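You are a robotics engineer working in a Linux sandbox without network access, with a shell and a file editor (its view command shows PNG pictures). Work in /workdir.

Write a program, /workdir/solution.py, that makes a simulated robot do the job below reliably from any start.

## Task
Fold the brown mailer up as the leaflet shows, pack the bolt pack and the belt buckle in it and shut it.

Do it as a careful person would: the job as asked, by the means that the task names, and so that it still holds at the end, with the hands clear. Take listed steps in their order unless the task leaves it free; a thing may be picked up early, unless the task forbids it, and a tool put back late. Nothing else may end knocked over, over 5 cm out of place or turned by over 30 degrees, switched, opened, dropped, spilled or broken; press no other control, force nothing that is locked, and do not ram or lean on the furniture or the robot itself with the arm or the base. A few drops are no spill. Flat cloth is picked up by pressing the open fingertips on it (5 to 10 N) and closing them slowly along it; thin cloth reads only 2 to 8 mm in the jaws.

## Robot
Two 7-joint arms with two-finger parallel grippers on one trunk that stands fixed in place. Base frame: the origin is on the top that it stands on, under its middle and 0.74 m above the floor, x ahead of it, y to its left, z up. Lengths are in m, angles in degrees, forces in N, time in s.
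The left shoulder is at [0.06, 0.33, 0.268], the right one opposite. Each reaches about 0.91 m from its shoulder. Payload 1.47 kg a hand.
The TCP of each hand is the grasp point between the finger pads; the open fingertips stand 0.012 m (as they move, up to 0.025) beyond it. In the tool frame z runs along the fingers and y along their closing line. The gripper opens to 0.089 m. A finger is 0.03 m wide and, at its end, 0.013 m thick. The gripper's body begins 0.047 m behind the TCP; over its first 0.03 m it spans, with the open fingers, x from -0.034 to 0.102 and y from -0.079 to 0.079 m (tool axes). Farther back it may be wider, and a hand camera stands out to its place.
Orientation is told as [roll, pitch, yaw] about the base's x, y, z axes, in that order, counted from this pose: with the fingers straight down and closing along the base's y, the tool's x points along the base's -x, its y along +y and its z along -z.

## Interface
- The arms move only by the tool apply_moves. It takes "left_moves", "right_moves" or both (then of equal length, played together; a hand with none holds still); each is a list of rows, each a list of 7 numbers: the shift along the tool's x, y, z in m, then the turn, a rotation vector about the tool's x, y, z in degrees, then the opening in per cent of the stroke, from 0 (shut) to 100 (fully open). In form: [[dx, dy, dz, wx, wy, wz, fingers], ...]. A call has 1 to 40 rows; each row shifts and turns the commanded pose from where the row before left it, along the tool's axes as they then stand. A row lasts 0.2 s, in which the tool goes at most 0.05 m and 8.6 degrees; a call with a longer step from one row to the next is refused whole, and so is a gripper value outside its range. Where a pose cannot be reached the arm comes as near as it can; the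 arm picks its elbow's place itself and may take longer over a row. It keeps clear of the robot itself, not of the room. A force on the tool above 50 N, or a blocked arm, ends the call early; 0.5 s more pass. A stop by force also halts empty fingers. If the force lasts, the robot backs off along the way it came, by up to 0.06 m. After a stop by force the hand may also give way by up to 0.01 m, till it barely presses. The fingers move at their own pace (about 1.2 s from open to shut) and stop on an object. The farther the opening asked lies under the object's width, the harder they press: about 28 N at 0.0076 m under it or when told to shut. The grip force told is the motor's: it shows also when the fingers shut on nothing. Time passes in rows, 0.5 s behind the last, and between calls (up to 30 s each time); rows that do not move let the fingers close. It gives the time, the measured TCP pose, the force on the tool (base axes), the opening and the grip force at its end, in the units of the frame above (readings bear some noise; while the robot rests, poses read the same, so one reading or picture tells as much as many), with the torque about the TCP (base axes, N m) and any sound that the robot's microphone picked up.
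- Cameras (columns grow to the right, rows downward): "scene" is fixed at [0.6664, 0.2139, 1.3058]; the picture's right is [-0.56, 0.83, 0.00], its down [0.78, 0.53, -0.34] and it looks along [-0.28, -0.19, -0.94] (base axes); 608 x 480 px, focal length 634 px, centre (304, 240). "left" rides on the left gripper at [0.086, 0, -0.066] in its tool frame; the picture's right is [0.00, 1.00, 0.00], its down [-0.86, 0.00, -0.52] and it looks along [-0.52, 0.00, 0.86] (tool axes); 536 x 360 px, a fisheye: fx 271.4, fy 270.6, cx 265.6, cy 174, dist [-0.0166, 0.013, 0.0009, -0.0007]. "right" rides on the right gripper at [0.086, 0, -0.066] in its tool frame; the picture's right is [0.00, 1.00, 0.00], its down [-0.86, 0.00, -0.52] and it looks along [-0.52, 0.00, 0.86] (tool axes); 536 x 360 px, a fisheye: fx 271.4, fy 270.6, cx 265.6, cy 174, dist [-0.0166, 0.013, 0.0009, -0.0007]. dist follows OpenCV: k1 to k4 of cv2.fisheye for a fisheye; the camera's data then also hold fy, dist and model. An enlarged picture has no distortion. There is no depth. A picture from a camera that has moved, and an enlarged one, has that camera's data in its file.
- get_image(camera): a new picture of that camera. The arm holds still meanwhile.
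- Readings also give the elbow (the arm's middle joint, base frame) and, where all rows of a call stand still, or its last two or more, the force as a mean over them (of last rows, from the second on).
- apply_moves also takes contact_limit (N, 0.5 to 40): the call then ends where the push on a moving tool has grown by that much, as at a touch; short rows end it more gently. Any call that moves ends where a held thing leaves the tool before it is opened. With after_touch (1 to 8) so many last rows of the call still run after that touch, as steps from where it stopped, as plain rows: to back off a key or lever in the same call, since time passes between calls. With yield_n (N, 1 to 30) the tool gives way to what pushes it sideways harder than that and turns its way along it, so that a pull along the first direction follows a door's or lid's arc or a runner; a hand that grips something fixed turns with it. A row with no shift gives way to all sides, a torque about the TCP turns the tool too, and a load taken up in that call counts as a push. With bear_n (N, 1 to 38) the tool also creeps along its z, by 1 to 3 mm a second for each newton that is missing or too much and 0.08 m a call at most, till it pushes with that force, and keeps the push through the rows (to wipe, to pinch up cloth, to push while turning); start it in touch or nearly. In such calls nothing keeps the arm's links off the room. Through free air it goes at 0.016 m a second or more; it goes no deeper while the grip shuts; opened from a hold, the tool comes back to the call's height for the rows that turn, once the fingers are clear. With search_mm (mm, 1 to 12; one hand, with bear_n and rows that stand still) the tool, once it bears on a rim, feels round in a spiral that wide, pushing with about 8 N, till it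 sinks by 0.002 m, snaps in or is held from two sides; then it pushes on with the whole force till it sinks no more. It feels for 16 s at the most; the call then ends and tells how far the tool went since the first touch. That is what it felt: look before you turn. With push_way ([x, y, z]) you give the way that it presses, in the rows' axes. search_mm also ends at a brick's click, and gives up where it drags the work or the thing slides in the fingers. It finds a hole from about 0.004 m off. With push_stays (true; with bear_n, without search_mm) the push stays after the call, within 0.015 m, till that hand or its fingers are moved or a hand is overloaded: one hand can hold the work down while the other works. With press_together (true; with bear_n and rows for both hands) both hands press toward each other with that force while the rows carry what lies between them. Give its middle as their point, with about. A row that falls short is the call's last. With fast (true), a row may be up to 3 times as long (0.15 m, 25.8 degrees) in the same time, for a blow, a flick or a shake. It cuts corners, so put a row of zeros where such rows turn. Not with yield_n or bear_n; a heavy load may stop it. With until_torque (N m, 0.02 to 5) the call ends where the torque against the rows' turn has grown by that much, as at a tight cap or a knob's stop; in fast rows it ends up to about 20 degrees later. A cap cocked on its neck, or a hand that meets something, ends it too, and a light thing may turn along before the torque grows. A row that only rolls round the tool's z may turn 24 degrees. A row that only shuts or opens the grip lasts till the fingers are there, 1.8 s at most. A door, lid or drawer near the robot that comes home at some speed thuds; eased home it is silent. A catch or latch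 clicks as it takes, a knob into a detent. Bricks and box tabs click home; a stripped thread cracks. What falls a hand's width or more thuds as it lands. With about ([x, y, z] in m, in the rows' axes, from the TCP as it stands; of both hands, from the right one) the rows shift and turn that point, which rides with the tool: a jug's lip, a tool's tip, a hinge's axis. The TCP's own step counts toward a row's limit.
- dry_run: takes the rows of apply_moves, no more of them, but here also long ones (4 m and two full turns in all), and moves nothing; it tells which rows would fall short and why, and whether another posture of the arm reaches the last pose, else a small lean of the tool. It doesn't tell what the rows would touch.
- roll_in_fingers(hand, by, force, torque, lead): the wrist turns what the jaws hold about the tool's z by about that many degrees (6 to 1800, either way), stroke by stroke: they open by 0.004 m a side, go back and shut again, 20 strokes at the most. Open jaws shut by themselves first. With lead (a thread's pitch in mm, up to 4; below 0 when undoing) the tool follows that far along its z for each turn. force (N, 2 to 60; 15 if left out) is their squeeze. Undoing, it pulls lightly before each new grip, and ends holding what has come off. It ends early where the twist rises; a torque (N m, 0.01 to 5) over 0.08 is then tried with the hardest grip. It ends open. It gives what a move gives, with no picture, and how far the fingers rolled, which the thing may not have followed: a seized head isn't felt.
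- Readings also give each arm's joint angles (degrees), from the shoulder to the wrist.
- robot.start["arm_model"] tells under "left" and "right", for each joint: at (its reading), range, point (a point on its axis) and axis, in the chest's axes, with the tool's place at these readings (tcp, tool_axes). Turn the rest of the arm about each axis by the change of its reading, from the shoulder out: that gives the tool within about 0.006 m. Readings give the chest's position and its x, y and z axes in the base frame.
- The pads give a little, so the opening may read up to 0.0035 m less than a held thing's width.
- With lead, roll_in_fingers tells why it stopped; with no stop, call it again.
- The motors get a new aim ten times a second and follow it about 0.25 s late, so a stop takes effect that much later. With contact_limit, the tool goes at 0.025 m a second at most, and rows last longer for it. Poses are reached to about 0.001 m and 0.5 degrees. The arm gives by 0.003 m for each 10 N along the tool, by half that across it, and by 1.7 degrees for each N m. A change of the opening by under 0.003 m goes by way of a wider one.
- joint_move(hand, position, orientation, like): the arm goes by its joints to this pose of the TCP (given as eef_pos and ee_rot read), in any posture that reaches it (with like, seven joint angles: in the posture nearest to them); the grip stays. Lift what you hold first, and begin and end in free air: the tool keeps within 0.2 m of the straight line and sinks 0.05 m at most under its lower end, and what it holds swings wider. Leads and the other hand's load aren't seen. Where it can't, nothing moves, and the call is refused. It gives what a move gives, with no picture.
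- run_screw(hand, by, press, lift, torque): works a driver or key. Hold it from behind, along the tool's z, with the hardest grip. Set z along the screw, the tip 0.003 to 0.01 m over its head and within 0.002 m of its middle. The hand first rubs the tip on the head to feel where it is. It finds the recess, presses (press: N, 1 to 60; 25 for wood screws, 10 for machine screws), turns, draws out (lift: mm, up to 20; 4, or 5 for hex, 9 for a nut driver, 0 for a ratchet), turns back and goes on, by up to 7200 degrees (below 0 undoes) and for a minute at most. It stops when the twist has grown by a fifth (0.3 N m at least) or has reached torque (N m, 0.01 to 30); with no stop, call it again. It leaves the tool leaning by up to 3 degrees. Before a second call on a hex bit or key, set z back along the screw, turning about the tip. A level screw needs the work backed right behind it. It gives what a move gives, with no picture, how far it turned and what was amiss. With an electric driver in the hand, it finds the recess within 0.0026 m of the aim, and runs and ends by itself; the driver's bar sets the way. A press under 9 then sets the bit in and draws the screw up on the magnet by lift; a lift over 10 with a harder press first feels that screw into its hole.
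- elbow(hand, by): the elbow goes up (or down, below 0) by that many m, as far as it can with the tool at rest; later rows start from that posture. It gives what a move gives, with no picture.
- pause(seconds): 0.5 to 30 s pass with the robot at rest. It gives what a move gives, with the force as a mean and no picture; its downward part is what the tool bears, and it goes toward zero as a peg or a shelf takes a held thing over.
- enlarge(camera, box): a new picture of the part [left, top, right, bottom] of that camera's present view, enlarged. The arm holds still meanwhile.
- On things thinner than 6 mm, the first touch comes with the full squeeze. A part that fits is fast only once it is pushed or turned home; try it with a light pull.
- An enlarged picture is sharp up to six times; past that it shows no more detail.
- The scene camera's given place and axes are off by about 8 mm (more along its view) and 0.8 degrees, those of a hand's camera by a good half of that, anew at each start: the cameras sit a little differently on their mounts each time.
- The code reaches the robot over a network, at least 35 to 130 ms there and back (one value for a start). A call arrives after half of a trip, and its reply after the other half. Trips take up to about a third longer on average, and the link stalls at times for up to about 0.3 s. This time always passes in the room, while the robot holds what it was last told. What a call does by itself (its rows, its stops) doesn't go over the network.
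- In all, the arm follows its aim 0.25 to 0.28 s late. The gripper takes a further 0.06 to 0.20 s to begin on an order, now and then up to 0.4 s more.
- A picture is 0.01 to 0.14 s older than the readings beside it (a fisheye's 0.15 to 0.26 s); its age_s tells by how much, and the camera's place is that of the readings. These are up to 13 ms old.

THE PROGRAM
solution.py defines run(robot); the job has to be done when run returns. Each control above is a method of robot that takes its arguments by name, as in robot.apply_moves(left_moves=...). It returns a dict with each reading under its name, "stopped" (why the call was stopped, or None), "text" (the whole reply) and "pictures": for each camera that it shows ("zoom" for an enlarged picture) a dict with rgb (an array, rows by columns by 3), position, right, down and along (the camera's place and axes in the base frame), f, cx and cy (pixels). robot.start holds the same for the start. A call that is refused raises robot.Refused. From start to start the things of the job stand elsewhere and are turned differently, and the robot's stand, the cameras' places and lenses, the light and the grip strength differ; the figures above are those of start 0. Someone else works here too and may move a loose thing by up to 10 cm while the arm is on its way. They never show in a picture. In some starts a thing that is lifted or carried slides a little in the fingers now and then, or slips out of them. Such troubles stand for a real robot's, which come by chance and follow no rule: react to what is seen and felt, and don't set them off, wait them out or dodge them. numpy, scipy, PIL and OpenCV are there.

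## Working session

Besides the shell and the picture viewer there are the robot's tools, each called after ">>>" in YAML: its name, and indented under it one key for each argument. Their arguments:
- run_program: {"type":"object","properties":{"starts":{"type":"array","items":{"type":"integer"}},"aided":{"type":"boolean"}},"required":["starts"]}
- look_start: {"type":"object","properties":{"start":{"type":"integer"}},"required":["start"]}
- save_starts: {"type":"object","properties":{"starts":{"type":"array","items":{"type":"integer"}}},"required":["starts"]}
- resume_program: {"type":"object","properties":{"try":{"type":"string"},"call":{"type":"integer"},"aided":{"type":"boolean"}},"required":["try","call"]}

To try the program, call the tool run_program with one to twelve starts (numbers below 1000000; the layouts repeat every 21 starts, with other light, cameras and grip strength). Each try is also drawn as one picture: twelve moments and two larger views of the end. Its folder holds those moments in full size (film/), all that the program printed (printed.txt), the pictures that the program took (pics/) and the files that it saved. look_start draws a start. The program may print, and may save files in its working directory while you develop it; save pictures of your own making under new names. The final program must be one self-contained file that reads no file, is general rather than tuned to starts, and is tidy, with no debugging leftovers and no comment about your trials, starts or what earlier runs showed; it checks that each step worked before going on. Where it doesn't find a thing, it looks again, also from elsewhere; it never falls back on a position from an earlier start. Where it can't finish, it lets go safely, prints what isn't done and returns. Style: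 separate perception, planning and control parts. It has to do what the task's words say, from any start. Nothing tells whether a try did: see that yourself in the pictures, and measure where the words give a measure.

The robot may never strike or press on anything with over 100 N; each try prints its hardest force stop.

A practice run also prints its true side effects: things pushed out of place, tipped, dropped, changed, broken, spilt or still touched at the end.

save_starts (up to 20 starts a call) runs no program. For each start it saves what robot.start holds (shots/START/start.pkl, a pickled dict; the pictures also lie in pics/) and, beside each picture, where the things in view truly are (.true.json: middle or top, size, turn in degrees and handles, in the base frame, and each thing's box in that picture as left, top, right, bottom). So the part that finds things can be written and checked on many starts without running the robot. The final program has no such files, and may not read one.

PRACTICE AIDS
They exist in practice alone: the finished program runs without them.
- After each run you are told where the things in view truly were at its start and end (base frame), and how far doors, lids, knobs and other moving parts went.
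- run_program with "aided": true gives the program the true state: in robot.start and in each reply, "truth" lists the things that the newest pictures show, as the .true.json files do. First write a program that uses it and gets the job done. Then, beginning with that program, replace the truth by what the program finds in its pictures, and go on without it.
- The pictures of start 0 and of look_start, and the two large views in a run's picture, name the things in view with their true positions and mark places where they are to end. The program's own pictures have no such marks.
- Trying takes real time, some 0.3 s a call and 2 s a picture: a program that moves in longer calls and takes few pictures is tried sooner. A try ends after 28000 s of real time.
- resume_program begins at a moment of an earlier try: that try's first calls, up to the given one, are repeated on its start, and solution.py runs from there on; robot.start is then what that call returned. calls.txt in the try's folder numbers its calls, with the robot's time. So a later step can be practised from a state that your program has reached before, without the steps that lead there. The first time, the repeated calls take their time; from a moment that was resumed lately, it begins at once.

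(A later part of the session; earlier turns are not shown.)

```bash
cd /workdir; cat src/a_base.py src/e_control.py
```

```text
"""Folds a roll-end mailer, packs a bolt pack and a belt buckle in it and shuts it."""
import re
from contextlib import suppress
from functools import partial
from itertools import islice, product
from operator import itemgetter

import cv2
import numpy as np
from scipy import ndimage
from scipy.spatial.distance import cdist
from scipy.spatial.transform import Rotation

OTHER = {'left': 'right', 'right': 'left'}
UP = np.array([0., 0., 1.])


class Trouble(Exception):
    """A step cannot be done, or did not work."""


class NoWay(Trouble):
    """Trouble that is known before anything has moved."""


# ====================================================================== geometry

def sin(deg):
    return np.sin(np.radians(deg))


def cos(deg):
    return np.cos(np.radians(deg))


def unit(v):
    v = np.asarray(v, float)
    return v / np.linalg.norm(v)


def turn(axis, deg):
    return Rotation.from_rotvec(unit(axis) * np.radians(deg)).as_matrix()


def wrap(deg):
    return (deg + 180) % 360 - 180


def bearing(azimuth, elevation):
    return np.array([cos(azimuth) * cos(elevation), sin(azimuth) * cos(elevation), sin(elevation)])


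class Frame:
    """A frame on the table top. With side = -1 its first axis is mirrored."""

    def __init__(self, x, y, yaw, side=1):
        self.x, self.y, self.yaw, self.side = x, y, yaw, side
        self.origin = np.array([x, y, 0.])
        self.axes = turn(UP, yaw) * [side, 1, 1]

    def mirrored(self, side):
        return Frame(self.x, self.y, self.yaw, side)

    def to_base(self, points):
        return np.asarray(points, float) @ self.axes.T + self.origin

    def from_base(self, points):
        return (np.asarray(points, float) - self.origin) @ self.axes

    def hand(self, tip, back, camera, width=0.):
        """The hand whose fingertips flank `tip`, with its wrist towards `back` and its camera towards `camera`."""
        z = -unit(self.axes @ back)
        y = unit(np.cross(z, self.axes @ camera))
        return Hand(self.to_base(tip) - z * finger_reach(width), np.stack([np.cross(y, z), y, z], 1), width)


STROKE = 0.089
FINGERS_DOWN = np.diag([-1., 1., -1.])


def finger_reach(width):
    """How far the fingertips stand beyond the TCP; the fingers swing on parallel links."""
    swing = (width / 2 - 0.009) / 0.055
    return 0.012 + 0.055 * (np.sqrt(1 - swing ** 2) - 0.7644)


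class Hand:
    """A pose of the TCP with an opening of the fingers."""

    def __init__(self, p, R, width):
        self.p, self.R, self.width = np.asarray(p, float), R, width

    def shifted(self, by):
        return Hand(self.p + by, self.R, self.width)

    def backed(self, by):
        return self.shifted(-by * self.R[:, 2])

    def opened(self, width):
        return Hand(self.p, self.R, width)

    def flipped(self):
        return Hand(self.p, self.R * [-1, -1, 1], self.width)


def roll_pitch_yaw(R):
    """The hand's axes as the robot is told them."""
    R = R @ FINGERS_DOWN
    yaw = np.degrees(np.arctan2(R[1, 0], R[0, 0]))
    R = turn(UP, -yaw) @ R
    return np.degrees([np.arctan2(-R[1, 2], R[1, 1]), np.arctan2(-R[2, 0], R[0, 0])]).tolist() + [float(yaw)]


def whole(stroke):
    return sum(stroke.values(), [])


def between(path, step, swing):
    """The path cut into pieces no longer than `step` and `swing`, without its first pose."""
    out = []
    for a, b in zip(path, path[1:]):
        spin = Rotation.from_matrix(a.R.T @ b.R).as_rotvec()
        n = max(1, int(np.ceil(max(np.linalg.norm(b.p - a.p) / step, np.degrees(np.linalg.norm(spin)) / swing) - 1e-6)))
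        out += [Hand(a.p + (b.p - a.p) * i / n, a.R @ Rotation.from_rotvec(spin * i / n).as_matrix(), b.width)
                for i in range(1, n + 1)]
    return out


# ====================================================================== the mailer
# Its frame: u along the front wall, v from the front wall to the lid, z up, from the middle of its floor.

U, V = np.array([1., 0., 0.]), np.array([0., 1., 0.])
CARD, HALF_DEPTH, WALL, LID, WING_HINGE = .003, .0565, .063, .1096, .0827
EAR = [(.09, .0595), (.138, .0595), (.142, .0635), (.142, .1012), (.1175, .115), (.09, .117)]
WING = [(.0827, .1225), (.0905, .124), (.103, .1305), (.117, .1425), (.1355, .168), (.1355, .2025), (.0827, .222)]
TUCK = [(.077, .229), (.077, .2645), (.0755, .272), (.071, .2786), (.0647, .283), (.057, .2845)]


def mirrored(outline, u=1, v=1):
    return [(u * a, v * b) for a, b in outline]


def both_halves(half, u=1, v=1):
    return half + mirrored(half, u, v)[::-1]


# Each panel: the panel that it hangs on, a point and the direction of that crease, and its outline in the flat blank.
PANELS = {'floor': (None, (0, 0), (1, 0), both_halves([(.0933, -.0565), (.0933, .0565)], u=-1)),
          'front': ('floor', (0, -.0565), (-1, 0), both_halves([(.09, -.0565), (.09, -.1192)], u=-1)),
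          'back': ('floor', (0, .0565), (1, 0), both_halves([(.09, .0565), (.09, .1194)], u=-1)),
          'lid': ('back', (0, .1194), (1, 0), both_halves([(.0827, .1194), (.0827, .229)], u=-1)),
          'tuck': ('lid', (0, .229), (1, 0), both_halves(TUCK, u=-1))}
for s in (1, -1):
    PANELS.update({
        ('front ear', s): ('front', (s * .09, 0), (0, -s), mirrored(EAR, s, -1)),
        ('back ear', s): ('back', (s * .09, 0), (0, -s), mirrored(EAR, s)),
        ('outer', s): ('floor', (s * .0933, 0), (0, -s), both_halves([(s * .0933, .0577), (s * .1562, .0577)], v=-1)),
        ('top', s): (('outer', s), (s * .1562, 0), (0, -s), both_halves([(s * .1562, .053), (s * .163, .053)], v=-1)),
        ('inner', s): (('top', s), (s * .163, 0), (0, -s), both_halves([(s * .163, .053), (s * .2245, .0505)], v=-1)),
        ('wing', s): ('lid', (s * WING_HINGE, 0), (0, -s), mirrored(WING, s))})


# ====================================================================== control

class Arms:
    """Moves the arms and keeps the newest readings."""

    def __init__(self, robot, room):
        self.robot, self.room, self.reply = robot, room, robot.start
        self.aim = {}
        for arm in OTHER:
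            self.aim[arm] = self.measured(arm)
        self.clicks = 0
        self.begun = {arm: self.joints(arm) for arm in OTHER}      # the posture in which the present stroke began
        self.shunned = {arm: [] for arm in OTHER}                  # such postures from which the arm did not get through

    def note(self, reply):
        self.reply = reply
        self.clicks += sum(line.count('click') for line in reply['text'].splitlines() if 'heard' in line)

    def measured(self, arm):
        R = Rotation.from_euler('xyz', self.reply[arm + '_ee_rot'], degrees=True).as_matrix() @ FINGERS_DOWN
        width = self.aim[arm].width if arm in self.aim else self.opening(arm)
        return Hand(self.reply[arm + '_eef_pos'], R, width)

    def joints(self, arm):
        return np.array(self.reply[arm + '_joint angles'], float)

    def opening(self, arm):
        return float(np.clip(self.reply[arm + '_gripper_width'], 0, STROKE))

    def force(self, arm):
        return np.array(self.reply[arm + '_ft_force'], float)

    def rows(self, arm, path):
        rows = []
        for last, hand in zip([self.aim[arm]] + path, path):
            spin = np.degrees(Rotation.from_matrix(last.R.T @ hand.R).as_rotvec())
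            rows.append([float(x) for x in (*last.R.T @ (hand.p - last.p), *spin, min(100, 100 * hand.width / STROKE))])
        return {arm + '_moves': rows}

    def gets_through(self, arm, stroke, other_stays=True):
        """Asks the robot itself, and moves nothing."""
        text = self.robot.dry_run(**self.rows(arm, whole(stroke)))['text']
        return 'fall short' not in text or 'other arm' in text and not other_stays

    def move(self, arm, path, step=.012, swing=5, carrying=False, **options):
        """Takes the hand along the path. Tells whether a touch, where one was asked for, ended the move.

        Card may slide out of the fingers, unless the hand is carrying."""
        hands = between([self.aim[arm]] + list(path), step, swing)
        while hands:
            batch, hands = hands[:40], hands[40:]
            self.note(self.robot.apply_moves(**self.rows(arm, batch), **options))
            self.aim[arm] = batch[-1]
            stopped = self.reply['stopped'] or ''
            short = 'out of reach' in self.reply['text']
            if stopped or short:
                self.aim[arm] = self.measured(arm)
            if short or 'blocked' in stopped:
                self.shunned[arm].append(self.begun[arm])
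            if 'changed by as much' in stopped:
                return True
            if 'left the tool' in stopped and not carrying:
                row = re.search(r'row (\d+)', stopped)
                hands = between([self.aim[arm]] + batch[int(row[1]) - 1 if row else -1:] + hands, step, swing)
            elif stopped or short:
                raise Trouble(f'the {arm} arm did not get through: {stopped or "it fell short"}')
        return False

    def reach(self, arm, path, limit=5.):
        """Takes the hand along a path that should be free, and stops if it meets something."""
        if self.move(arm, path, step=.005, contact_limit=limit):
            raise Trouble(f'the {arm} hand has met something in its way')

    def grip(self, arm, width):
        if abs(width - self.aim[arm].width) > .001:
            self.move(arm, [self.aim[arm].opened(width)])

    def postures(self, arm, paths, other, at, margin):
        """Yields the index of a path and a posture to begin it in, the most comfortable first."""
        for score, index, first in best_postures(self.room, arm, paths, self.joints(arm), other, at):
            if score > margin and (len(paths[index]) == 1 or all(np.abs(first - bad).max() > 20 for bad in self.shunned[arm])):
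                yield index, first

    def comfort(self, arm, first, path, other, at):
        track, arrived = follow(arm, first, path)
        return comfort(self.room, arm, track, other, at)[0] if arrived[0] else -np.inf

    def prepare(self, arm, *strokes, either_way=False, at=AT_WORK, margin=.004, aside=-np.inf, clear_of=None):
        """Brings the hand to the start of one of the strokes, in a posture that suits all of it, and gives that stroke.

        With either_way, the hand may also be turned by half a turn about the fingers. The whole arm starts at least
        `aside` out on its own side, and clear of the other arm as it stands or, with clear_of, as it is going to."""
        if self.in_work(arm):
            self.withdraw(arm)
        if either_way:
            strokes += tuple({name: [hand.flipped() for hand in path] for name, path in s.items()} for s in strokes)
        paths, other = [whole(stroke) for stroke in strokes], self.joints(OTHER[arm])
        found = self.postures(arm, paths, other if clear_of is None else clear_of, at, margin)
        for index, first in islice((way for way in found if outwards(arm, way[1]) > aside), 5):
            if self.go_to(arm, first, paths[index][0]):
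                as_planned = np.abs(self.joints(arm) - first).max() < 10
                if len(paths[index]) == 1 or ((as_planned or self.comfort(arm, self.joints(arm), paths[index], other, at) > 0)
                                              and self.gets_through(arm, strokes[index], other_stays=False)):
                    return strokes[index]
                self.shunned[arm].append(first)
        raise NoWay(f'the {arm} arm finds no way to its work')

    def prepare_past(self, arm, strokes, at, margin):
        """Like prepare, but the other arm first goes to where it leaves the most room."""
        paths, other = [whole(stroke) for stroke in strokes], OTHER[arm]
        for index, first in islice(self.postures(arm, paths, None, at, margin), 1):
            places = [[hand] for place in parking(other, 0.) for hand in (place, place.flipped())]
            parked = [q for _, _, q in best_postures(self.room, other, places, self.joints(other), first, IN_AIR) if outwards(other, q) > .13]
            if parked and self.comfort(arm, first, paths[index], parked[0], at) > margin:
                self.park(other, first)
                return self.prepare(arm, *strokes, at=at, margin=margin)
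        raise NoWay(f'the {arm} arm does not reach its work')

    def park(self, arm, clear_of=None):
        """Takes the arm out of the other's way."""
        places = parking(arm, self.aim[arm].width)
        if clear_of is not None or min(np.linalg.norm(place.p - self.aim[arm].p) for place in places) > .02:
            self.prepare(arm, *(dict(park=[place]) for place in places), either_way=True, at=IN_AIR, aside=.13, clear_of=clear_of)

    def go_to(self, arm, posture, hand):
        """Takes the arm round all obstacles to the posture that has its hand at `hand`. Tells whether there was a way.

        The robot may take up another posture than it is asked to, so each leg is checked from the readings."""
        for _ in range(4):
            route = Route(self.room, arm, self.joints(arm), posture, self.joints(OTHER[arm]))
            for waypoint in route.waypoints:
                if route.clearance(self.joints(arm), waypoint)[0] < .8 * route.wanted:
                    break
                last = waypoint is route.waypoints[-1]
                try:
                    self.swing(arm, waypoint, hand if last else None)
                except self.robot.Refused:
                    return False
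                if last:
                    self.begun[arm] = posture
                    self.grip(arm, hand.width)
                    return True
            else:
                break
        return False

    def swing(self, arm, posture, hand=None):
        """Goes to the posture by the joints, with the hand just at `hand` if that is given. A stopped arm goes back."""
        def go(posture, hand=None):
            (p,), (R,) = tool_pose(arm, posture) if hand is None else ([hand.p], [hand.R])
            self.note(self.robot.joint_move(hand=arm, position=p.tolist(), orientation=roll_pitch_yaw(R), like=posture.tolist()))
            self.aim[arm] = self.measured(arm) if self.reply['stopped'] else Hand(p, R, self.aim[arm].width)
            return self.reply['stopped']
        before = self.joints(arm)
        stopped = go(posture, hand)
        if stopped:
            go(before)
            raise Trouble(f'the {arm} arm was stopped on its way: {stopped}')

    def wait(self, seconds):
        self.note(self.robot.pause(seconds=seconds))

    def feel(self, arm, what, low, high):
        """Checks by the opening that the shut fingers hold what they should."""
        if self.opening(arm) > high:
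            self.wait(1)
        if not low < self.opening(arm) < high:
            raise Trouble(f'the {arm} hand has not got {what}')

    def in_work(self, arm):
        return self.room.depth_in_work(self.aim[arm].p) > .008

    def withdraw(self, arm):
        """Opens the fingers and draws the hand out of the work, backwards or else upwards."""
        self.grip(arm, min(STROKE, max(self.opening(arm) + .012, .035)))
        back = -self.aim[arm].R[:, 2]
        for way in (back, UP, unit(UP + U), unit(back + UP)):
            try:
                self.move(arm, [self.aim[arm].shifted(.08 * way)], step=.008)
            except (Trouble, self.robot.Refused) as trouble:
                print(trouble)
            if not self.in_work(arm):
                return
        raise Trouble(f'the {arm} hand does not come free')


class Eyes:
    """Takes the hands' cameras to where they see things."""

    def __init__(self, arms):
        self.arms, self.mounts = arms, {arm: np.zeros(6) for arm in OTHER}

    def picture(self, arm):
        self.arms.wait(.5)
        data = self.arms.robot.get_image(camera=arm)['pictures'][arm]
        return Picture(data, self.mounts[arm], robot_spheres(self.arms.reply))

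    def pictures(self, arm, target, bearings, distance, rolls=(0, 180, 90, -90)):
        """Pictures of the target, from each of the bearings that the arm can reach."""
        for azimuth, elevation in bearings:
            views = [view_stroke(np.array(target), azimuth, elevation, distance, roll, self.arms.aim[arm].width) for roll in rolls]
            try:
                self.arms.prepare(arm, *views, at=IN_AIR, margin=.015)
                yield self.picture(arm)
            except NoWay:
                continue

    def calibrate(self, arm, mailer):
        """Finds the flat blank, and from several views of it how the camera truly sits on the hand. Gives the pictures."""
        views = ((-.11, (0, -30)), (0, (-100, -140, -70)), (.11, (0, -30)), (0, (100, 50)))
        for elevations in ((73, 60), (56, 66)):
            pictures = []
            for y, azimuths in views:
                bearings = [(handedness(arm) * a, e) for e in elevations for a in azimuths]
                pictures += islice(self.pictures(arm, (.22, handedness(arm) * y, 0), bearings, .38, rolls=(0,)), 1)
            self.mounts[arm][:] = 0
            if len(pictures) > 1:
                search(mailer, pictures, np.arange(.06, .38, .016), np.arange(-.26, .27, .016), range(0, 360, 9))
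                if fit(mailer, pictures, mount=self.mounts[arm]) > .6:
                    return pictures
        raise Trouble('the flat blank is not found')

    def find_mailer(self, mailer, azimuth, folds):
        target = mailer.frame.to_base((0, .03, .02))
        bearings = [(azimuth + a, e) for a, e in ((0, 62), (30, 66), (-30, 66), (0, 48), (70, 70), (-70, 70))]
        if not any(locate_mailer(mailer, picture, folds) for picture in self.pictures('right', target, bearings, .36)):
            raise Trouble('the mailer is not found')

    def find_item(self, item, box, *likely):
        """Looks for the item round the likely places and then all along the table, each time with the arm of that side."""
        along_table = sorted(((.2, y) for y in (-.4, -.17, -.04, .09, .2, .38)), key=lambda place: abs(place[1] - likely[0][1]))
        for middle in (*likely, *along_table):
            arm = 'left' if middle[1] > box.y + .05 else 'right'
            away = np.degrees(np.arctan2(middle[1] - SHOULDER[arm][1], middle[0] - SHOULDER[arm][0]))
            bearings = [(away + a, e) for a, e in ((0, 73), (60, 73), (-60, 73), (0, 55), (90, 55), (-90, 55))]
            self.arms.park(OTHER[arm])
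            for picture in islice(self.pictures(arm, (*middle[:2], 0), bearings, .32), 2):
                if locate_item(item, picture, middle, .16, box):
                    return
        raise Trouble(f'the {item.name} is not found')
```

```bash
cd /workdir; cat src/d_strokes.py
```

```text
# ====================================================================== planning: the strokes
# A stroke is a dict of paths of the hand, in the order of their use. It is laid out in the mailer's frame for the
# side at +u; a mirrored frame gives the other side.

def slant(deg):
    """The direction in the v-z plane that rises by `deg` from +v."""
    return np.array([0, cos(deg), sin(deg)])


def on_front_wall(u, angle, reach):
    return np.array([u, -HALF_DEPTH, CARD / 2]) + reach * slant(180 - angle)


def on_lid(u, wall, lid, reach):
    """A point of the lid; `wall` and `lid` are the rise of the back wall and of the lid."""
    return np.array([u, HALF_DEPTH, CARD / 2]) + WALL * slant(wall) + reach * slant(lid)


def slide(start, goal, by, bulge=(0, 0)):
    """The frames of a mailer that slides from start to goal and turns by `by` on the way."""
    return [Frame(start.x + (goal.x - start.x) * f + bulge[0] * sin(180 * f),
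                  start.y + (goal.y - start.y) * f + bulge[1] * sin(180 * f), start.yaw + by * f)
            for f in np.linspace(0, 1, 15)[1:]]


def work_place(room, side, shift):
    """Where the mailer stands while this side is worked on: its flap then overhangs the table's edge."""
    if side > 0:
        return Frame(min(.29, room.front - .06), shift - .07, -60)
    return Frame(room.front - .092, shift - .085, 147)


def way_round(room, box, items):
    """The shift of the work places and the bulge of the slide to the first, such that the card keeps clear of the items."""
    outline = np.array([(*point, 0) for panel in PANELS.values() for a, b in zip(panel[3], panel[3][1:])
                        for point in np.linspace(a, b, 5)])
    low = outline[(np.abs(outline[:, 1]) < .12) & (outline[:, 0] < 0)]

    def merit(shift, bulge):
        first = work_place(room, 1, shift)
        swept = [frame.to_base(outline) for frame in slide(box, first, -((box.yaw - first.yaw) % 360), bulge)[3:]]
        swept = np.concatenate(swept + [work_place(room, -1, shift).to_base(low)])
        gap = min(np.linalg.norm(swept - item.frame.origin, axis=1).min() - item.size[0] / 2 for item in items)
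        return min(gap, .025) - .2 * shift - .02 * np.linalg.norm(np.subtract(bulge, (.06, -.02)))
    return max(((shift, (x, y)) for shift in (0, .02, .04, .06) for x in (.03, .06) for y in (-.05, -.02, .01)), key=lambda w: merit(*w))


def parking(arm, width):
    return [Frame(0, 0, 0).hand((.45, -handedness(arm) * y, .25), UP, U, width) for y in (.36, .28)]


def view_stroke(target, azimuth, elevation, distance, roll, width):
    """Sets the hand's camera off from the target by that bearing and distance, with the target clear of the fingers."""
    R = Frame(0, 0, 0).hand((0, 0, 0), bearing(azimuth, elevation + 17), bearing(azimuth, elevation - 73)).R
    R = turn(bearing(azimuth, elevation), roll) @ R
    return dict(view=[Hand(target + distance * bearing(azimuth, elevation) - R @ (.086, 0, -.066), R, width)])


def pinch_place(room, box):
    """Where the flat blank has to lie for its front wall to be pinched."""
    return Frame(room.front - .066, np.clip(box.y, -.12, .05), np.clip(box.yaw, 35, 50))


def drag_stroke(room, box, goal, u):
    """Sets the open fingertips on the flat blank at u and draws it towards the goal, as far as they stay over the table.

    The blank turns with fingers on a side wall; with fingers on its floor it only slides."""
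    by = wrap(goal.yaw - box.yaw) if u else 0
    beyond = max(0, Frame(goal.x, goal.y, box.yaw + by).to_base(u * U)[0] - room.front + .06)
    hands = [frame.hand((u, 0, .009), UP, U if u else V, STROKE)
             for frame in [box] + slide(box, Frame(goal.x - beyond, goal.y, 0), by)]
    return dict(approach=[hands[0].backed(.11), hands[0]], drag=hands)


def stroke_end(frame, path):
    """Where a thing ends that follows the hand along a level path."""
    spin = path[-1].R @ path[0].R.T
    x, y, _ = path[-1].p + spin @ (frame.origin - path[0].p)
    return Frame(x, y, frame.yaw + np.degrees(np.arctan2(spin[1, 0], spin[0, 0])))


def front_wall_stroke(box, skew, angle):
    """Pinches the front wall where it overhangs the table, and folds it from `angle` to well past upright."""
    def pinch(angle, width=0.):
        along = slant(180 - angle)
        return box.hand(on_front_wall(.06, angle, .036), along * cos(skew) + U * sin(skew), U * cos(skew) - along * sin(skew), width)
    start = pinch(angle, .03)
    return dict(approach=[start.backed(.06).shifted(.1 * UP), start.backed(.06), start],
                fold=[pinch(a) for a in np.linspace(angle, 130, 14)],
                ease=[pinch(a) for a in range(120, 79, -10)],
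                leave=[pinch(80, .03), pinch(80, .03).backed(.09)])


def holder(box, angle, width=0., u=-.046, reach=.028, lean=22):
    """The hand that holds the mailer by its front wall and leans away from the side that is worked on."""
    return box.hand(on_front_wall(u, angle, reach), slant(180 - angle) * cos(lean) - U * sin(lean), -U, width)


def carry_stroke(frames, angle, grip):
    """Grips the front wall, which stands at about `angle`, and slides the mailer through the frames."""
    start = holder(frames[0], 86, .05, **grip).shifted(frames[0].axes @ (0, -.04 * cos(angle), 0))
    end = holder(frames[-1], 86, .04, **grip)
    return dict(approach=[start.backed(.07), start],
                carry=[holder(frame, 90, **grip) for frame in frames],
                leave=[holder(frames[-1], 86, **grip), end, end.backed(.08)])


def lid_stroke(box, start, **ways):
    """Pinches the lid's wing and leads the back wall and the lid from `start` through these pairs of their angles."""
    def pinch(angles, width=0.):
        return box.hand(on_lid(.108, *angles, .072), U, slant(angles[1]), width)
    first, last = pinch(start, .04), pinch(ways['ease'][-1], .04)
    return dict(approach=[first.backed(.05).shifted(.08 * UP), first.backed(.05), first],
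                **{name: [pinch(angles) for angles in way] for name, way in ways.items()}, leave=[last, last.backed(.06)])


def back_wall_stroke(box, wall, lid):
    """Folds the back wall as far as it goes, by way of the lid."""
    return lid_stroke(box, (wall, lid), lift=np.linspace((wall, lid), (70, 70), 8),
                      fold=[(a, 75) for a in (80, 90, 100, 110, 120, 130, 140, 148, 154)],
                      ease=[(140, 73), (125, 68), (105, 62), (88, 55)])


def lid_tilt_stroke(box, wall, lid, upright):
    """Sets the back wall and the lid upright, or lays the lid back. The lid's crease springs back by about 28 degrees."""
    end, past = ((90, 88), (90, 118)) if upright else ((wall, wall - 38), (wall, wall - 66))
    return lid_stroke(box, (wall, lid), fold=np.linspace((wall, lid), past, 9), ease=np.linspace(past, end, 4))


def ear_stroke(box, out):
    """Sweeps the front (out = -1) or back (out = 1) ear round with the shut fingers, far past square."""
    def paddle(angle):
        rise, roll, swing = 36, 0, 0
        if out > 0:
            rise, roll = np.interp(angle, (50, 110), (29, 36)), np.interp(angle, (40, 80), (30, 0))
            swing = np.interp(angle, (0, 50, 100), (0, -15, 0))
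        along, outward = bearing(-out * angle, 0), bearing(out * (90 - angle), 0)
        aim = bearing(swing, rise), slant(90 - roll)
        R = Frame(0, 0, 0).hand((0, 0, 0), *aim).R
        clear = CARD / 2 + .015 * abs(outward @ R[:, 0]) + .008 * abs(outward @ R[:, 1])
        return box.hand(np.array([.09, out * HALF_DEPTH, .022 if out > 0 else .034]) + .038 * along + clear * outward, *aim)
    start = paddle(0).shifted(box.axes @ (0, out * .022, 0))
    return dict(approach=[start.shifted(box.axes @ (.07, 0, .05 * (out < 0))), start.shifted(box.axes @ (.05, 0, 0)), start],
                fold=[paddle(a) for a in (0, 20, 40, 60, 80, 100, 120, 135, 160 if out > 0 else 153)],
                leave=[paddle(120), paddle(90), paddle(90).shifted(box.axes @ (.075, 0, .01))])


def astride(box, u, z, pitch=90, width=.034):
    """The hand astride the side wall, told by the tip of its inner finger."""
    middle = np.array([u, 0, z]) - width / 2 * bearing(0, pitch + 90)
    return box.hand(middle, bearing(0, pitch) - np.interp(pitch, (45, 65), (0, .2)) * V, -V, width)


def wall_grip(box, z, width):
    return astride(box, .09 - width / 2, z, 90, width)


def side_wall_stroke(box, bent):
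    """Scoops the side flap up, rolls it over the ears, and squeezes and draws its tabs into the floor's slots.

    A flap that is bent already is taken from above. The fingertip slides only under a light load, or it would curl."""
    def scoop(angle, pitch, width=0., reach=.112):
        u, _, z = np.array([.0933, 0, CARD / 2]) + reach * bearing(0, angle) + .01 * bearing(0, angle - 90)
        return astride(box, u, z, pitch, width)

    def path(*points):
        return [astride(box, *p) for p in points]
    if bent:
        start = dict(approach=path((.14, .15, 50, .085), (.085, .078, 50, .085)),
                     lift=path((.036, .09, 50, .085), *np.linspace((.036, .09, 50, .085), (.077, .074, 60, .028), 12)))
    else:
        start = dict(approach=path((.26, .08, 42, 0), (.25, -.025, 42, 0), (.207, -.025, 42, 0)),
                     lift=[scoop(a, 42) for a in range(0, 61, 10)] + [scoop(75, 45, .034, .1), scoop(90, 55, .034, .082)]
                     + path((.092, .079, 62), (.083, .073, 65, .028)))
    return dict(**start, crease=path((.079, .066, 65, .022), (.081, .06, 65, .018)),
                ease=path((.081, .069, 62, .022), (.077, .073, 56, .028)),
                roll=path((.072, .071, 55, .034), (.068, .067, 55, .04), (.065, .058, 58, .04), (.063, .046, 68, .038),
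                          (.063, .032, 85), (.064, .022)),
                squeeze=path((.072, .022, 90, .025), (.078, .024, 90, .019)) + [wall_grip(box, .029, .009), wall_grip(box, .033, .002)],
                draw=[wall_grip(box, .018, .002)],
                release=[wall_grip(box, .022, .002), wall_grip(box, .022, .03), wall_grip(box, .085, .03)],
                press=path((.086, .085, 90, 0), (.086, .07, 90, 0), (.086, .055, 90, 0)),
                leave=path((.086, .1, 90, 0)))


def turn_stroke(box, frames):
    """Carries the mailer by its finished side wall."""
    def grip(frame, z=.04, width=0.):
        return frame.mirrored(box.side).hand((.09, -.01, z), UP, -V, width)
    return dict(approach=[grip(box, .12, .03), grip(box, width=.03)],
                carry=[grip(box)] + [grip(f, .044) for f in frames] + [grip(frames[-1])],
                leave=[grip(frames[-1], width=.03), grip(frames[-1], .13, .03)])


def tuck_stroke(box, wall, lid):
    """Pinches the tuck flap's end and folds it a little past square; it has to stay springy to hold the lid."""
    def pinch(angle, width=0.):
        along = slant(lid + angle)
        return box.hand(on_lid(.057, wall, lid, LID) + .027 * along, U + .2 * along, along, width)
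    return dict(approach=[pinch(0, .08).backed(.1), pinch(0, .08)],
                fold=[pinch(a) for a in range(0, 111, 10)],
                ease=[pinch(a) for a in (95, 80, 65)],
                leave=[pinch(65, .03), pinch(65, .03).backed(.1)])


def on_wing(wall, lid, angle, reach):
    """A point of the wing, and the direction in which the wing stands from its hinge."""
    across = U * cos(angle) + slant(lid + 90) * sin(angle)
    return on_lid(WING_HINGE, wall, lid, .066) + reach * across, across


def wing_bend_stroke(box, wall, lid):
    """Pinches the wing and bends it up."""
    def pinch(angle, width=0.):
        return box.hand(*on_wing(wall, lid, angle, .028), slant(lid), width)
    return dict(approach=[pinch(0, .06).backed(.08), pinch(0, .06)],
                fold=[pinch(a) for a in range(0, 81, 10)],
                ease=[pinch(60), pinch(45)],
                leave=[pinch(45, .03), pinch(45, .03).backed(.06)])


def wing_squeeze_stroke(box, wall, lid, lower):
    """Sweeps the wing over with one finger and squeezes it towards the lid, so far that it springs back to just past square.

    With `lower`, the same grip then tips the lid forwards."""
    def sweep(angle):
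        tip = on_wing(wall, lid, angle, .04)[0] + .003 * on_wing(wall, lid, angle - 90, 0)[1]
        return box.hand(tip - .03 * slant(lid + 90), U, slant(lid), .052)

    def squeeze(rise, width=.016):
        tip = on_lid(.05 + .004 * lower, wall, rise, .066) + .007 * slant(rise + 90)
        return box.hand(tip, U + .3 * lower * slant(rise), slant(rise), width)
    rest = 125 if lower else lid
    return dict(approach=[sweep(15).backed(.05), sweep(15)],
                sweep=[sweep(a) for a in range(30, 141, 10)],
                squeeze=[squeeze(lid, .052), squeeze(lid)],
                lower=[squeeze(a) for a in np.linspace(lid, 148, 11) if lower],
                leave=[squeeze(136)] * lower + [squeeze(rest), squeeze(rest, .04), squeeze(rest, .04).backed(.1)])


def item_grip(item, frame, level, lean, way):
    """The shut hand on an item at that frame and level. The wrist leans along its length; the camera is at the end `way`."""
    height = level + .35 * item.size[2] + .012 * abs(sin(lean))
    tip = item.grip - .006 * sin(lean), 0, height
    return frame.hand(tip, bearing(0, 90 - lean), way * bearing(0, -lean), item.size[1]).opened(0.)


def pick_stroke(item, lean, way):
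    grip = item_grip(item, item.frame, item.level, lean, way)
    round_it = grip.opened(.056 if item.level else .074)
    return dict(approach=[round_it.backed(.1), round_it.backed(.035)], down=[round_it], lift=[grip.shifted(.02 * UP)])


def place_strokes(item, lean, way, box, goal, packed):
    """Ways to carry the picked item to the goal, turning either way round, and to set it down there.

    It goes low, except near the mailer. One that is packed comes in past the lid's wings, and is eased against the back
    wall to leave room for the tuck flap."""
    def carried(frame):
        apart = box_gap(box.from_base(frame.origin), (-.095, -.06, 0), (.095, .06, 0))
        return item_grip(item, frame, np.interp(apart, (.09, .14), (.085, .035)), lean, way)
    u = np.clip(box.from_base(item.frame.origin)[0], -.19, .19)
    gates = [Frame(*box.to_base((u, v, 0))[:2], goal.yaw) for v in (-.005, -.05)] if packed else [goal]
    down = item_grip(item, goal, CARD * packed + .002, lean, way)
    rest = down.shifted(box.axes @ (0, .009 * packed, 0))
    free = rest.opened(item.size[1] + .007)
    by = wrap(goal.yaw - item.frame.yaw)
    return [dict(carry=[carried(frame) for frame in [item.frame] + slide(item.frame, gate, spin) + [goal]],
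                 lower=[down], settle=[rest], leave=[free, free.shifted(.09 * UP)])
            for gate in gates for spin in (by, by - 360 * np.sign(by)) if abs(spin) < 290]


def free_spots(room, box, item, others):
    """Places on the table from where the item is easily packed, whichever way it lies."""
    front = min(.29, room.front - .065)
    spots = [(front, box.y + .27), (.21, box.y + .24), (front, box.y + .33), (front, box.y - .23), (front, box.y - .29)]
    return [spot for spot in spots if np.linalg.norm(spot - item.values[:2]) > .03
            and all(np.linalg.norm(spot - other.values[:2]) > .12 for other in others)]


def shove_strokes(room, box, item, others):
    """Groups of ways to push an item that cannot be gripped, with the shut fingers; those towards a free spot come first."""
    def stroke(azimuth, back, camera):
        along = bearing(azimuth, 0)
        behind = ((item.frame.origin - item.rim()[:, 0]) @ along).max()
        first, last = (Frame(0, 0, 0).hand(item.frame.origin + (by - behind) * along + .009 * UP, back, camera) for by in (-.028, .07))
        return dict(approach=[first.shifted(.09 * UP)], down=[first], push=[last], leave=[last.shifted(.09 * UP - .01 * along)])

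    def distance_left(azimuth):
        return cdist([item.values[:2] + .07 * bearing(azimuth, 0)[:2]], spots).min()
    spots = free_spots(room, box, item, others)
    azimuths = [a for a in item.frame.yaw + np.arange(0, 360, 30) if distance_left(a) < cdist([item.values[:2]], spots).min()]
    return [[stroke(a, back, bearing(a + spin, 0)) for back in (UP, bearing(a, 55), bearing(a - 70, 55), bearing(a + 70, 55))
             for spin in (0, 90, 180, 270)] for a in sorted(azimuths, key=distance_left)]


def backstop_stroke(box):
    """Sets the open fingertips behind the back wall."""
    stop = box.hand((-.02, HALF_DEPTH + .006, .03), slant(18), -UP, .07)
    return dict(approach=[stop.backed(.06), stop], leave=[stop.backed(.08)])


def shut_stroke(box):
    """Straddles the ridge of lid and tuck flap, leads the flap in behind the front wall and presses the lid down."""
    def spanning(lid, clear, front, width):
        rear = on_lid(0, 89, lid, .05) + (CARD / 2 + clear) * slant(lid - 90)
        across = unit(front - rear)
        return box.hand((front - width / 2 * across) if front[2] > .07 else (rear + width / 2 * across), np.cross(across, U), U, width)

    def straddle(lid, tuck, clear, width):
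        on_flap = on_lid(0, 89, lid, LID) + .036 * slant(lid + tuck) + CARD / 2 * slant(lid + tuck - 90)
        return spanning(lid, clear, on_flap, width)

    def press(lid):
        return spanning(lid, 0, np.array([0, -.06, .07]), .066)

    def seat(z):
        return box.hand((0, -.035, z), UP, U)
    start = straddle(116, 52, .02, .085)
    return dict(approach=[start.backed(.06), start],
                lead=[straddle(*a) for a in ((125, 62, .02, .085), (133, 76, .014, .085), (139, 92, .008, .078),
                                             (144, 104, .004, .07), (149, 112, 0, .062), (154, 110, 0, .062), (158, 107, 0, .062))],
                press=[press(164), press(173), press(177)],
                leave=[press(177).backed(.04), seat(.11)],
                seat=[seat(.08), seat(WALL + CARD + .0005)],
                away=[seat(.14)])
```

```bash
cd /workdir; cat src/c_see.py
```

```text
# ====================================================================== perception: pictures

def unclipped(rgb):
    """Makes up for overexposure: a colour that is at its limit is carried on as the other two suggest."""
    red, green, blue = rgb.astype(np.float32).transpose(2, 0, 1) + 1
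    green = np.maximum(green, (green > 250) * np.where(blue < red, 1.3 * blue * (blue < 236), 1.16 * red * (red < 246)))
    red = np.maximum(red, (red > 250) * green * (green / blue) ** .9)
    blue = np.maximum(blue, (blue > 250) * green * (green / red) ** .6)
    return np.dstack([red, green, blue]).astype(np.float32)


class Picture:
    """A picture of a hand camera, read as maps of colours: 1 for yes, -1 for no, 0 where the robot hides the view.

    `mount` is the camera's own error (shift and turn in its axes), which all its pictures share."""

    def __init__(self, data, mount, robot_spheres):
        self.place, self.mount = np.array(data['position'], float), mount
        self.axes = Rotation.from_matrix(np.array([data['right'], data['down'], data['along']]).T).as_matrix()
        self.focal, self.centre = np.array([data['f'], data['fy']]), np.array([data['cx'], data['cy']])
        self.lens = [*data['dist'][::-1], 1]
        smooth = cv2.GaussianBlur(unclipped(data['rgb']), (0, 0), .8) + 7
        self.maps = {'clear': self.unhidden(smooth, *robot_spheres)}
        # Colours are told relative to the light blue table, which takes out the camera's cast and exposure.
        colour = np.log(np.dstack([smooth[..., [0, 2]] / smooth[..., 1:2], smooth.mean(2)]))
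        table = np.stack(np.meshgrid(np.arange(.02, .31, .004), np.arange(-.5, .39, .004), [0.]), -1).reshape(-1, 3)
        pixels = self.project(table)
        column, row = pixels[self.read('clear', pixels) > .99].astype(int).T
        if len(row) < 500:
            raise NoWay('the table is not in view')
        coolness = colour[row, column] @ (-1, 1, 0)
        bluish = colour[row, column][coolness > np.percentile(coolness, 92) - .1]
        reddish, blue, light = (colour - np.median(bluish, 0)).transpose(2, 0, 1)
        warmth = (reddish - blue) / 2
        is_table = np.minimum((.08 - np.hypot(reddish, blue) / 1.41) / .04, (light + .85) / .2)
        is_card = np.minimum((.1 - np.abs(warmth - .395)) / .03, (light + 1.9) / .2)
        maps = dict(table=is_table, card=is_card, ground=np.maximum(is_table, is_card), red=(reddish - .65) / .1,
                    blue=(blue - .02) / .03, dark=np.min([-is_table, -light / .2, (.28 - warmth) / .03], 0),
                    white=np.minimum((.08 - np.abs(warmth - .14)) / .03, (light + .7) / .2))
        self.maps.update({name: np.clip(value, -1, 1) * self.maps['clear'] for name, value in maps.items()})
        self.maps.update(warmth=np.clip(warmth, 0, .42) / .2, thing=-self.maps['ground'], other=-self.maps['card'])

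    def unhidden(self, image, centres, radii):
        rows, columns = image.shape[:2]
        off = (np.dstack(np.meshgrid(np.arange(1.5, columns, 4), np.arange(1.5, rows, 4))) - self.centre) / self.focal
        angle = np.linalg.norm(off, axis=2, keepdims=True)
        rays = np.dstack([off * np.sinc(angle / np.pi), np.cos(angle)]) @ self.axes.T
        reach = np.linalg.norm(centres - self.place, axis=1)
        far = reach > radii + .025
        hidden = (rays @ (centres - self.place)[far].T > np.sqrt(reach[far] ** 2 - radii[far] ** 2)).any(2)
        clear = cv2.resize((~hidden).astype(np.uint8), (columns, rows), interpolation=cv2.INTER_NEAREST)
        return cv2.erode(clear * (angle.repeat(4, 0).repeat(4, 1)[:rows, :columns, 0] < 1.08), np.ones((5, 5)),
                         borderValue=0).astype(np.float32)

    @property
    def eye(self):
        return self.place + self.axes @ self.mount[:3]

    def project(self, points):
        d = (points - self.eye) @ (self.axes @ Rotation.from_rotvec(self.mount[3:]).as_matrix())
        off = np.hypot(d[..., 0], d[..., 1]) + 1e-12
        angle = np.minimum(np.arctan2(off, d[..., 2]), 1.5)
        return d[..., :2] * (angle * np.polyval(self.lens, angle ** 2) / off)[..., None] * self.focal + self.centre

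    def read(self, name, pixels):
        return ndimage.map_coordinates(self.maps[name], np.moveaxis(pixels[..., ::-1], -1, 0), order=1)

    def at(self, name, points):
        return self.read(name, self.project(points))


# ====================================================================== perception: shapes

class Slab:
    """A convex prism with sample points: `fill` and `outline` on its middle plane, `rim` (point, tangent, outward) on its edges."""

    def __init__(self, outline, low, high, pitch):
        corners = np.array(outline, float)
        corners = corners[cv2.convexHull(corners.astype(np.float32), returnPoints=False)[:, 0]]
        self.bounds = np.r_[corners.min(0), low], np.r_[corners.max(0), high]
        self.normals, self.offsets, rim = [UP, -UP], [high, -low], []
        for a, b in zip(corners, np.roll(corners, -1, 0)):
            along = unit(np.r_[b - a, 0])
            out, n = np.cross(along, UP), int(np.linalg.norm(b - a) / pitch + .7)
            self.normals.append(out)
            self.offsets.append(out[:2] @ a)
            rim += [(np.r_[a + (b - a) * (i + .5) / n, z], along, out + up * UP)
                    for i in range(n) for z, up in ((low, -1), (high, 1))]
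            rim += [(np.r_[p, z], UP, out + way * along) for p, way in ((a, -1), (b, 1))
                    for z in np.arange(low + pitch, high - pitch / 2, 2 * pitch)]
        self.normals, self.offsets, self.rim = np.array(self.normals), np.array(self.offsets), np.array(rim)
        grid = np.stack(np.meshgrid(*(np.arange(a + pitch / 2, b, 1.6 * pitch) for a, b in zip(corners.min(0), corners.max(0))),
                                    [(low + high) / 2]), -1).reshape(-1, 3)
        self.fill = grid[(grid @ self.normals.T < self.offsets).all(1)]
        ring = np.c_[corners, np.full(len(corners), (low + high) / 2)]
        self.outline = np.linspace(ring, np.roll(ring, -1, 0), 5, endpoint=False, axis=1).reshape(-1, 3)

    def crossed(self, eye, points):
        """Which lines of sight pass through the slab."""
        with np.errstate(divide='ignore', invalid='ignore'):
            rate = (points - eye) @ self.normals.T
            depth = (self.offsets - self.normals @ eye) / rate
        return np.where(rate < 0, depth, 0).max(1) < np.where(rate >= 0, depth, np.inf).min(1)


class Body:
    """Slabs that are placed by `values`: x, y, yaw and whatever else moves."""

    @property
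    def frame(self):
        return Frame(*self.values[:3])

    def put(self, frame):
        self.values[:3] = frame.x, frame.y, frame.yaw

    def rim(self):
        return np.concatenate([slab.rim @ R.T + np.outer((1, 0, 0), t) for slab, (R, t) in zip(self.slabs, self.placements())])

    def covers(self, eye, points, but=()):
        return np.any([slab.crossed((eye - t) @ R, (points - t) @ R)
                       for i, (slab, (R, t)) in enumerate(zip(self.slabs, self.placements())) if i not in but], 0)

    def surround(self, eye, gap):
        """Points just outside of the body's silhouette."""
        rim = self.rim()[::3]
        points = rim[:, 0] + gap * rim[:, 2]
        return points[~self.covers(eye, points) & ~self.covers(eye, rim[:, 0] + .0003 * rim[:, 2])]


class Mailer(Body):
    name, contrast, inside, outside = 'mailer', 'warmth', 'card', 'other'
    slabs = [Slab(panel[3], -CARD / 2, CARD / 2, .006) for panel in PANELS.values()]
    keys = list(PANELS)

    def __init__(self):
        self.values, self.fixed = np.zeros(3 + len(PANELS)), set()

    def fix(self, angles):
        """Notes folds that are locked at these angles."""
        self.fixed |= set(angles)
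        for key, angle in angles.items():
            self[key] = angle

    def slot(self, key):
        return 3 + self.keys.index(key)

    def __getitem__(self, key):
        return float(self.values[self.slot(key)])

    def __setitem__(self, key, angle):
        self.values[self.slot(key)] = angle

    def placements(self):
        placed = {None: (self.frame.axes, self.frame.origin + CARD / 2 * UP)}
        creases = np.array([(*panel[2], 0) for panel in PANELS.values()]) * np.radians(self.values[3:, None])
        for (key, (parent, point, _, _)), fold in zip(PANELS.items(), Rotation.from_rotvec(creases).as_matrix()):
            (R, t), point = placed[parent], np.array([*point, 0])
            placed[key] = R @ fold, t + R @ (point - fold @ point)
        return list(placed.values())[1:]

    def pattern(self, eye):
        fill = np.concatenate([slab.fill @ R.T + t for slab, (R, t) in zip(self.slabs, self.placements())])
        return [('card', fill[::7]), ('other', self.surround(eye, .012)[::2])]

    def branch(self, key):
        """The indices of a panel and of all that hang on it."""
        return [self.keys.index(key)] + [i for child, panel in PANELS.items() if panel[0] == key for i in self.branch(child)]


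class Item(Body):
    """A thing to be packed. It is gripped across its width at `grip` along its length; its second mark is on its top alone."""
    contrast, inside, outside = 'thing', 'thing', 'ground'

    def __init__(self, name, size, grip, slabs, marks):
        self.name, self.size, self.grip, self.slabs, self.marks = name, size, grip, slabs, marks
        self.values, self.level, self.upturned = np.zeros(3), 0., False

    def placements(self):
        return [(self.frame.axes, self.frame.origin + self.level * UP)] * len(self.slabs)

    def pattern(self, eye):
        top = [self.level + self.size[2]]
        return [(colour, self.frame.to_base(np.stack(np.meshgrid(np.linspace(*u, 6), np.linspace(*v, 4), top), -1).reshape(-1, 3)))
                for colour, u, v in self.marks[:1 if self.upturned else 2]] + [('ground', self.surround(eye, .008)[::2])]


def bolt_pack():
    return Item('bolt pack', (.07, .045, .017), 0, [Slab(both_halves([(.035, -.0225), (.035, .0225)], u=-1), 0, .017, .003)],
                [('white', (-.031, .031), (-.02, .005)), ('blue', (-.031, .031), (.012, .02))])


def belt_buckle():
    body = both_halves([(-.011, .014), (.011, .022), (.045, .0225), (.0505, .0175)], v=-1)
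    tongue = both_halves([(-.0502, .004), (-.047, .0095), (-.04, .0125), (-.011, .0125)], v=-1)
    return Item('belt buckle', (.098, .046, .022), .025, [Slab(body, .001, .02, .003), Slab(tongue, .009, .012, .003)],
                [('dark', (-.004, .026), (-.013, .013)), ('red', (.035, .045), (-.014, .014))])


# ====================================================================== perception: finding and fitting

def search(body, pictures, xs, ys, yaws):
    """Puts the body where its pattern of colours suits the pictures best, and tells how well: 1 at the most."""
    body.values[:2] = np.mean(xs), np.mean(ys)
    places = np.stack(np.meshgrid(xs, ys, [0.]), -1).reshape(-1, 1, 3)
    best = (-np.inf,)
    for yaw in yaws:
        body.values[2] = yaw
        score = np.mean([picture.at(colour, points - body.frame.origin + places).mean(1)
                         for picture in pictures for colour, points in body.pattern(picture.eye)], 0)
        best = max(best, (score.max(), *places[score.argmax(), 0, :2], yaw))
    body.values[:3] = best[1:]
    return best[0]


def overlap(mailer, picture):
    """How many pixels of card the mailer's silhouette covers, less those that are something else."""
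    outlines = [slab.outline @ R.T + t for slab, (R, t) in zip(mailer.slabs, mailer.placements())]
    pixels = np.round(picture.project(np.concatenate(outlines))).astype(np.int32)
    covered = np.zeros(picture.maps['card'].shape, np.uint8)
    for polygon in np.split(pixels, np.cumsum([len(outline) for outline in outlines[:-1]])):
        cv2.fillPoly(covered, [polygon], 1)
    return picture.maps['card'][covered > 0].sum()


def swing_to_fit(mailer, picture, expected):
    """Turns the folds to where the silhouette suits the picture best. Each stays at its expected angle unless the gain is clear."""
    slots, usual = [mailer.slot(key) for key in expected], np.array(list(expected.values()))
    sizes = np.array([min(100, sum(len(mailer.slabs[i].fill) for i in mailer.branch(key))) for key in expected])
    choices = [[a for a in around(angle, 144, 9) if (-75 if key == 'lid' else -9) < a < 140] for key, angle in expected.items()]

    def merit(angles):
        mailer.values[slots] = angles
        return overlap(mailer, picture) - sizes @ np.interp(np.abs(angles - usual), (0, 18, 140), (0, 3, 5))
    mailer.values[slots] = max(product(*choices), key=merit)


def match_edges(body, picture, reach):
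    """For the rim points on the silhouette: their indices, their normals, the nearest edges in the picture, and which have one."""
    point, along, out = body.rim().transpose(1, 0, 2)
    index = np.flatnonzero(~body.covers(picture.eye, point + .0002 * out) & (picture.at('clear', point) > .99))
    aside = np.cross(along[index], point[index] - picture.eye)
    aside *= np.sign((aside * out[index]).sum(1, keepdims=True)) / np.linalg.norm(aside, axis=1, keepdims=True)
    wide = ~body.covers(picture.eye, point[index] + .006 * aside)
    index, aside = index[wide], aside[wide]
    here = picture.project(point[index])
    normal = (picture.project(point[index] + .001 * along[index]) - here) @ [[0, 1], [-1, 0]]
    normal *= np.sign(((picture.project(point[index] + .001 * aside) - here) * normal).sum(1, keepdims=True))
    normal /= np.linalg.norm(normal, axis=1, keepdims=True) + 1e-12
    steps = np.arange(-reach, reach + .1, .5)

    def profile(name, shift):
        return picture.read(name, here[:, None] + (steps + shift)[:, None] * normal[:, None])
    drop = profile(body.contrast, -1.5) - profile(body.contrast, 1.5)
    drop *= (profile(body.inside, -3) > 0) & (profile(body.outside, 3) > 0)
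    peak = (drop / (1 + (steps / reach) ** 2)).argmax(1)
    weight = np.clip(drop - .6 * drop[np.arange(len(peak)), peak, None], 0, None) * (np.abs(steps - steps[peak, None]) < 2.6)
    offset = weight @ steps / (weight.sum(1) + 1e-9)
    return index, normal, here + offset[:, None] * normal, drop.max(1) > .2


def fit(body, pictures, folds=(), mount=None):
    """Fits the body's place, the named folds and, if given, the camera's mount to the edges in the pictures.

    Tells which share of the silhouette is borne out in the worst picture; 0 if the place stays uncertain."""
    unknowns = [(body.values, i, spread) for i, spread in enumerate((.02, .02, 10))]
    unknowns += [(body.values, body.slot(key), 4) for key in folds]
    unknowns += [(mount, i, .003 if i < 3 else .005) for i in range(6) if mount is not None]
    moved = np.zeros(len(unknowns))

    def misses():
        points = body.rim()[:, 0]
        return [((edge - picture.project(points[index])) * normal).sum(1) + 99 * ~found
                for picture, (index, normal, edge, found) in zip(pictures, matches)]
    for reach in (16, 12, 8, 5, 4, 3, 3):
        matches = [match_edges(body, picture, reach) for picture in pictures]
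        miss, slopes = np.concatenate(misses()), []
        for values, i, spread in unknowns:
            values[i] += spread / 100
            slopes.append(100 * (miss - np.concatenate(misses())))
            values[i] -= spread / 100
        J, step = np.array(slopes).T, np.zeros(len(unknowns))
        for _ in range(6):
            weight = (miss < 50) / (1 + ((miss - J @ step) / (reach / 4)) ** 2) ** 2
            firmness = J.T * weight @ J + np.eye(len(unknowns))
            step = np.linalg.solve(firmness, J.T * weight @ miss - moved)
        moved += step
        for (values, i, spread), change in zip(unknowns, step):
            values[i] += spread * change
    if (np.sqrt(np.diag(np.linalg.inv(firmness))[:3]) > (.05, .05, .12)).any():
        return 0.
    return min((np.abs(miss) < 1.5).sum() / max(len(miss), 50) for miss in misses())


def around(middle, span, step):
    return middle + np.linspace(-span, span, 2 * round(span / step) + 1)


def locate_mailer(mailer, picture, folds):
    """Finds the mailer near where it is expected, with the named folds at any angle. Tells whether it has."""
    before, angles = mailer.values.copy(), {key: mailer[key] for key in folds}
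    loose = [key for key in PANELS if key in folds or mailer[key] and key not in mailer.fixed]
    for span in (0, .13):
        if span:
            search(mailer, [picture], around(before[0], span, .013), around(before[1], span, .013), around(before[2], 48, 6))
        fit(mailer, [picture], loose)
        for _ in range(2):
            swing_to_fit(mailer, picture, angles)
            share = fit(mailer, [picture], loose)
        if share > .6:
            return True
        mailer.values[:] = before
    return False


def locate_item(item, picture, middle, span, box):
    """Finds the item within `span` of `middle`, on the table or in the box. Tells whether it has."""
    expected = item.values.copy()
    for upturned, least_score, least_share in ((False, .45, .45), (True, .75, .65)):
        item.upturned = upturned
        score = search(item, [picture], around(middle[0], span, .007), around(middle[1], span, .007), range(0, 360, 12))
        item.level = CARD * bool((np.abs(box.from_base(item.frame.origin)[:2]) < (.09, HALF_DEPTH)).all())
        if score > least_score and fit(item, [picture]) > least_share:
            return True
    item.values[:] = expected
    return False


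def table_edge(pictures, axis, others):
    """Where the table ends along the base's x or y, from lines of samples at `others` on the other axis."""
    steps = np.arange(.2, .7, .001)
    points = np.zeros((len(steps), len(others), 3))
    points[..., axis], points[..., 1 - axis] = steps[:, None], others
    drops = np.zeros(len(steps))
    for picture in pictures:
        if picture.eye[axis] < .3:
            table, clear = picture.at('table', points), picture.at('clear', points) > .99
            drops[6:-6] += ((table[:-12] - table[12:]) * (clear[:-12] & clear[12:])).sum(1)
    if drops.max() < .2 * len(others):
        raise Trouble("the table's edge is not found")
    near = np.abs(steps - steps[drops.argmax()]) < .012
    return float(np.average(steps[near], weights=np.clip(drops[near] - drops.max() / 2, 0, None)))
```

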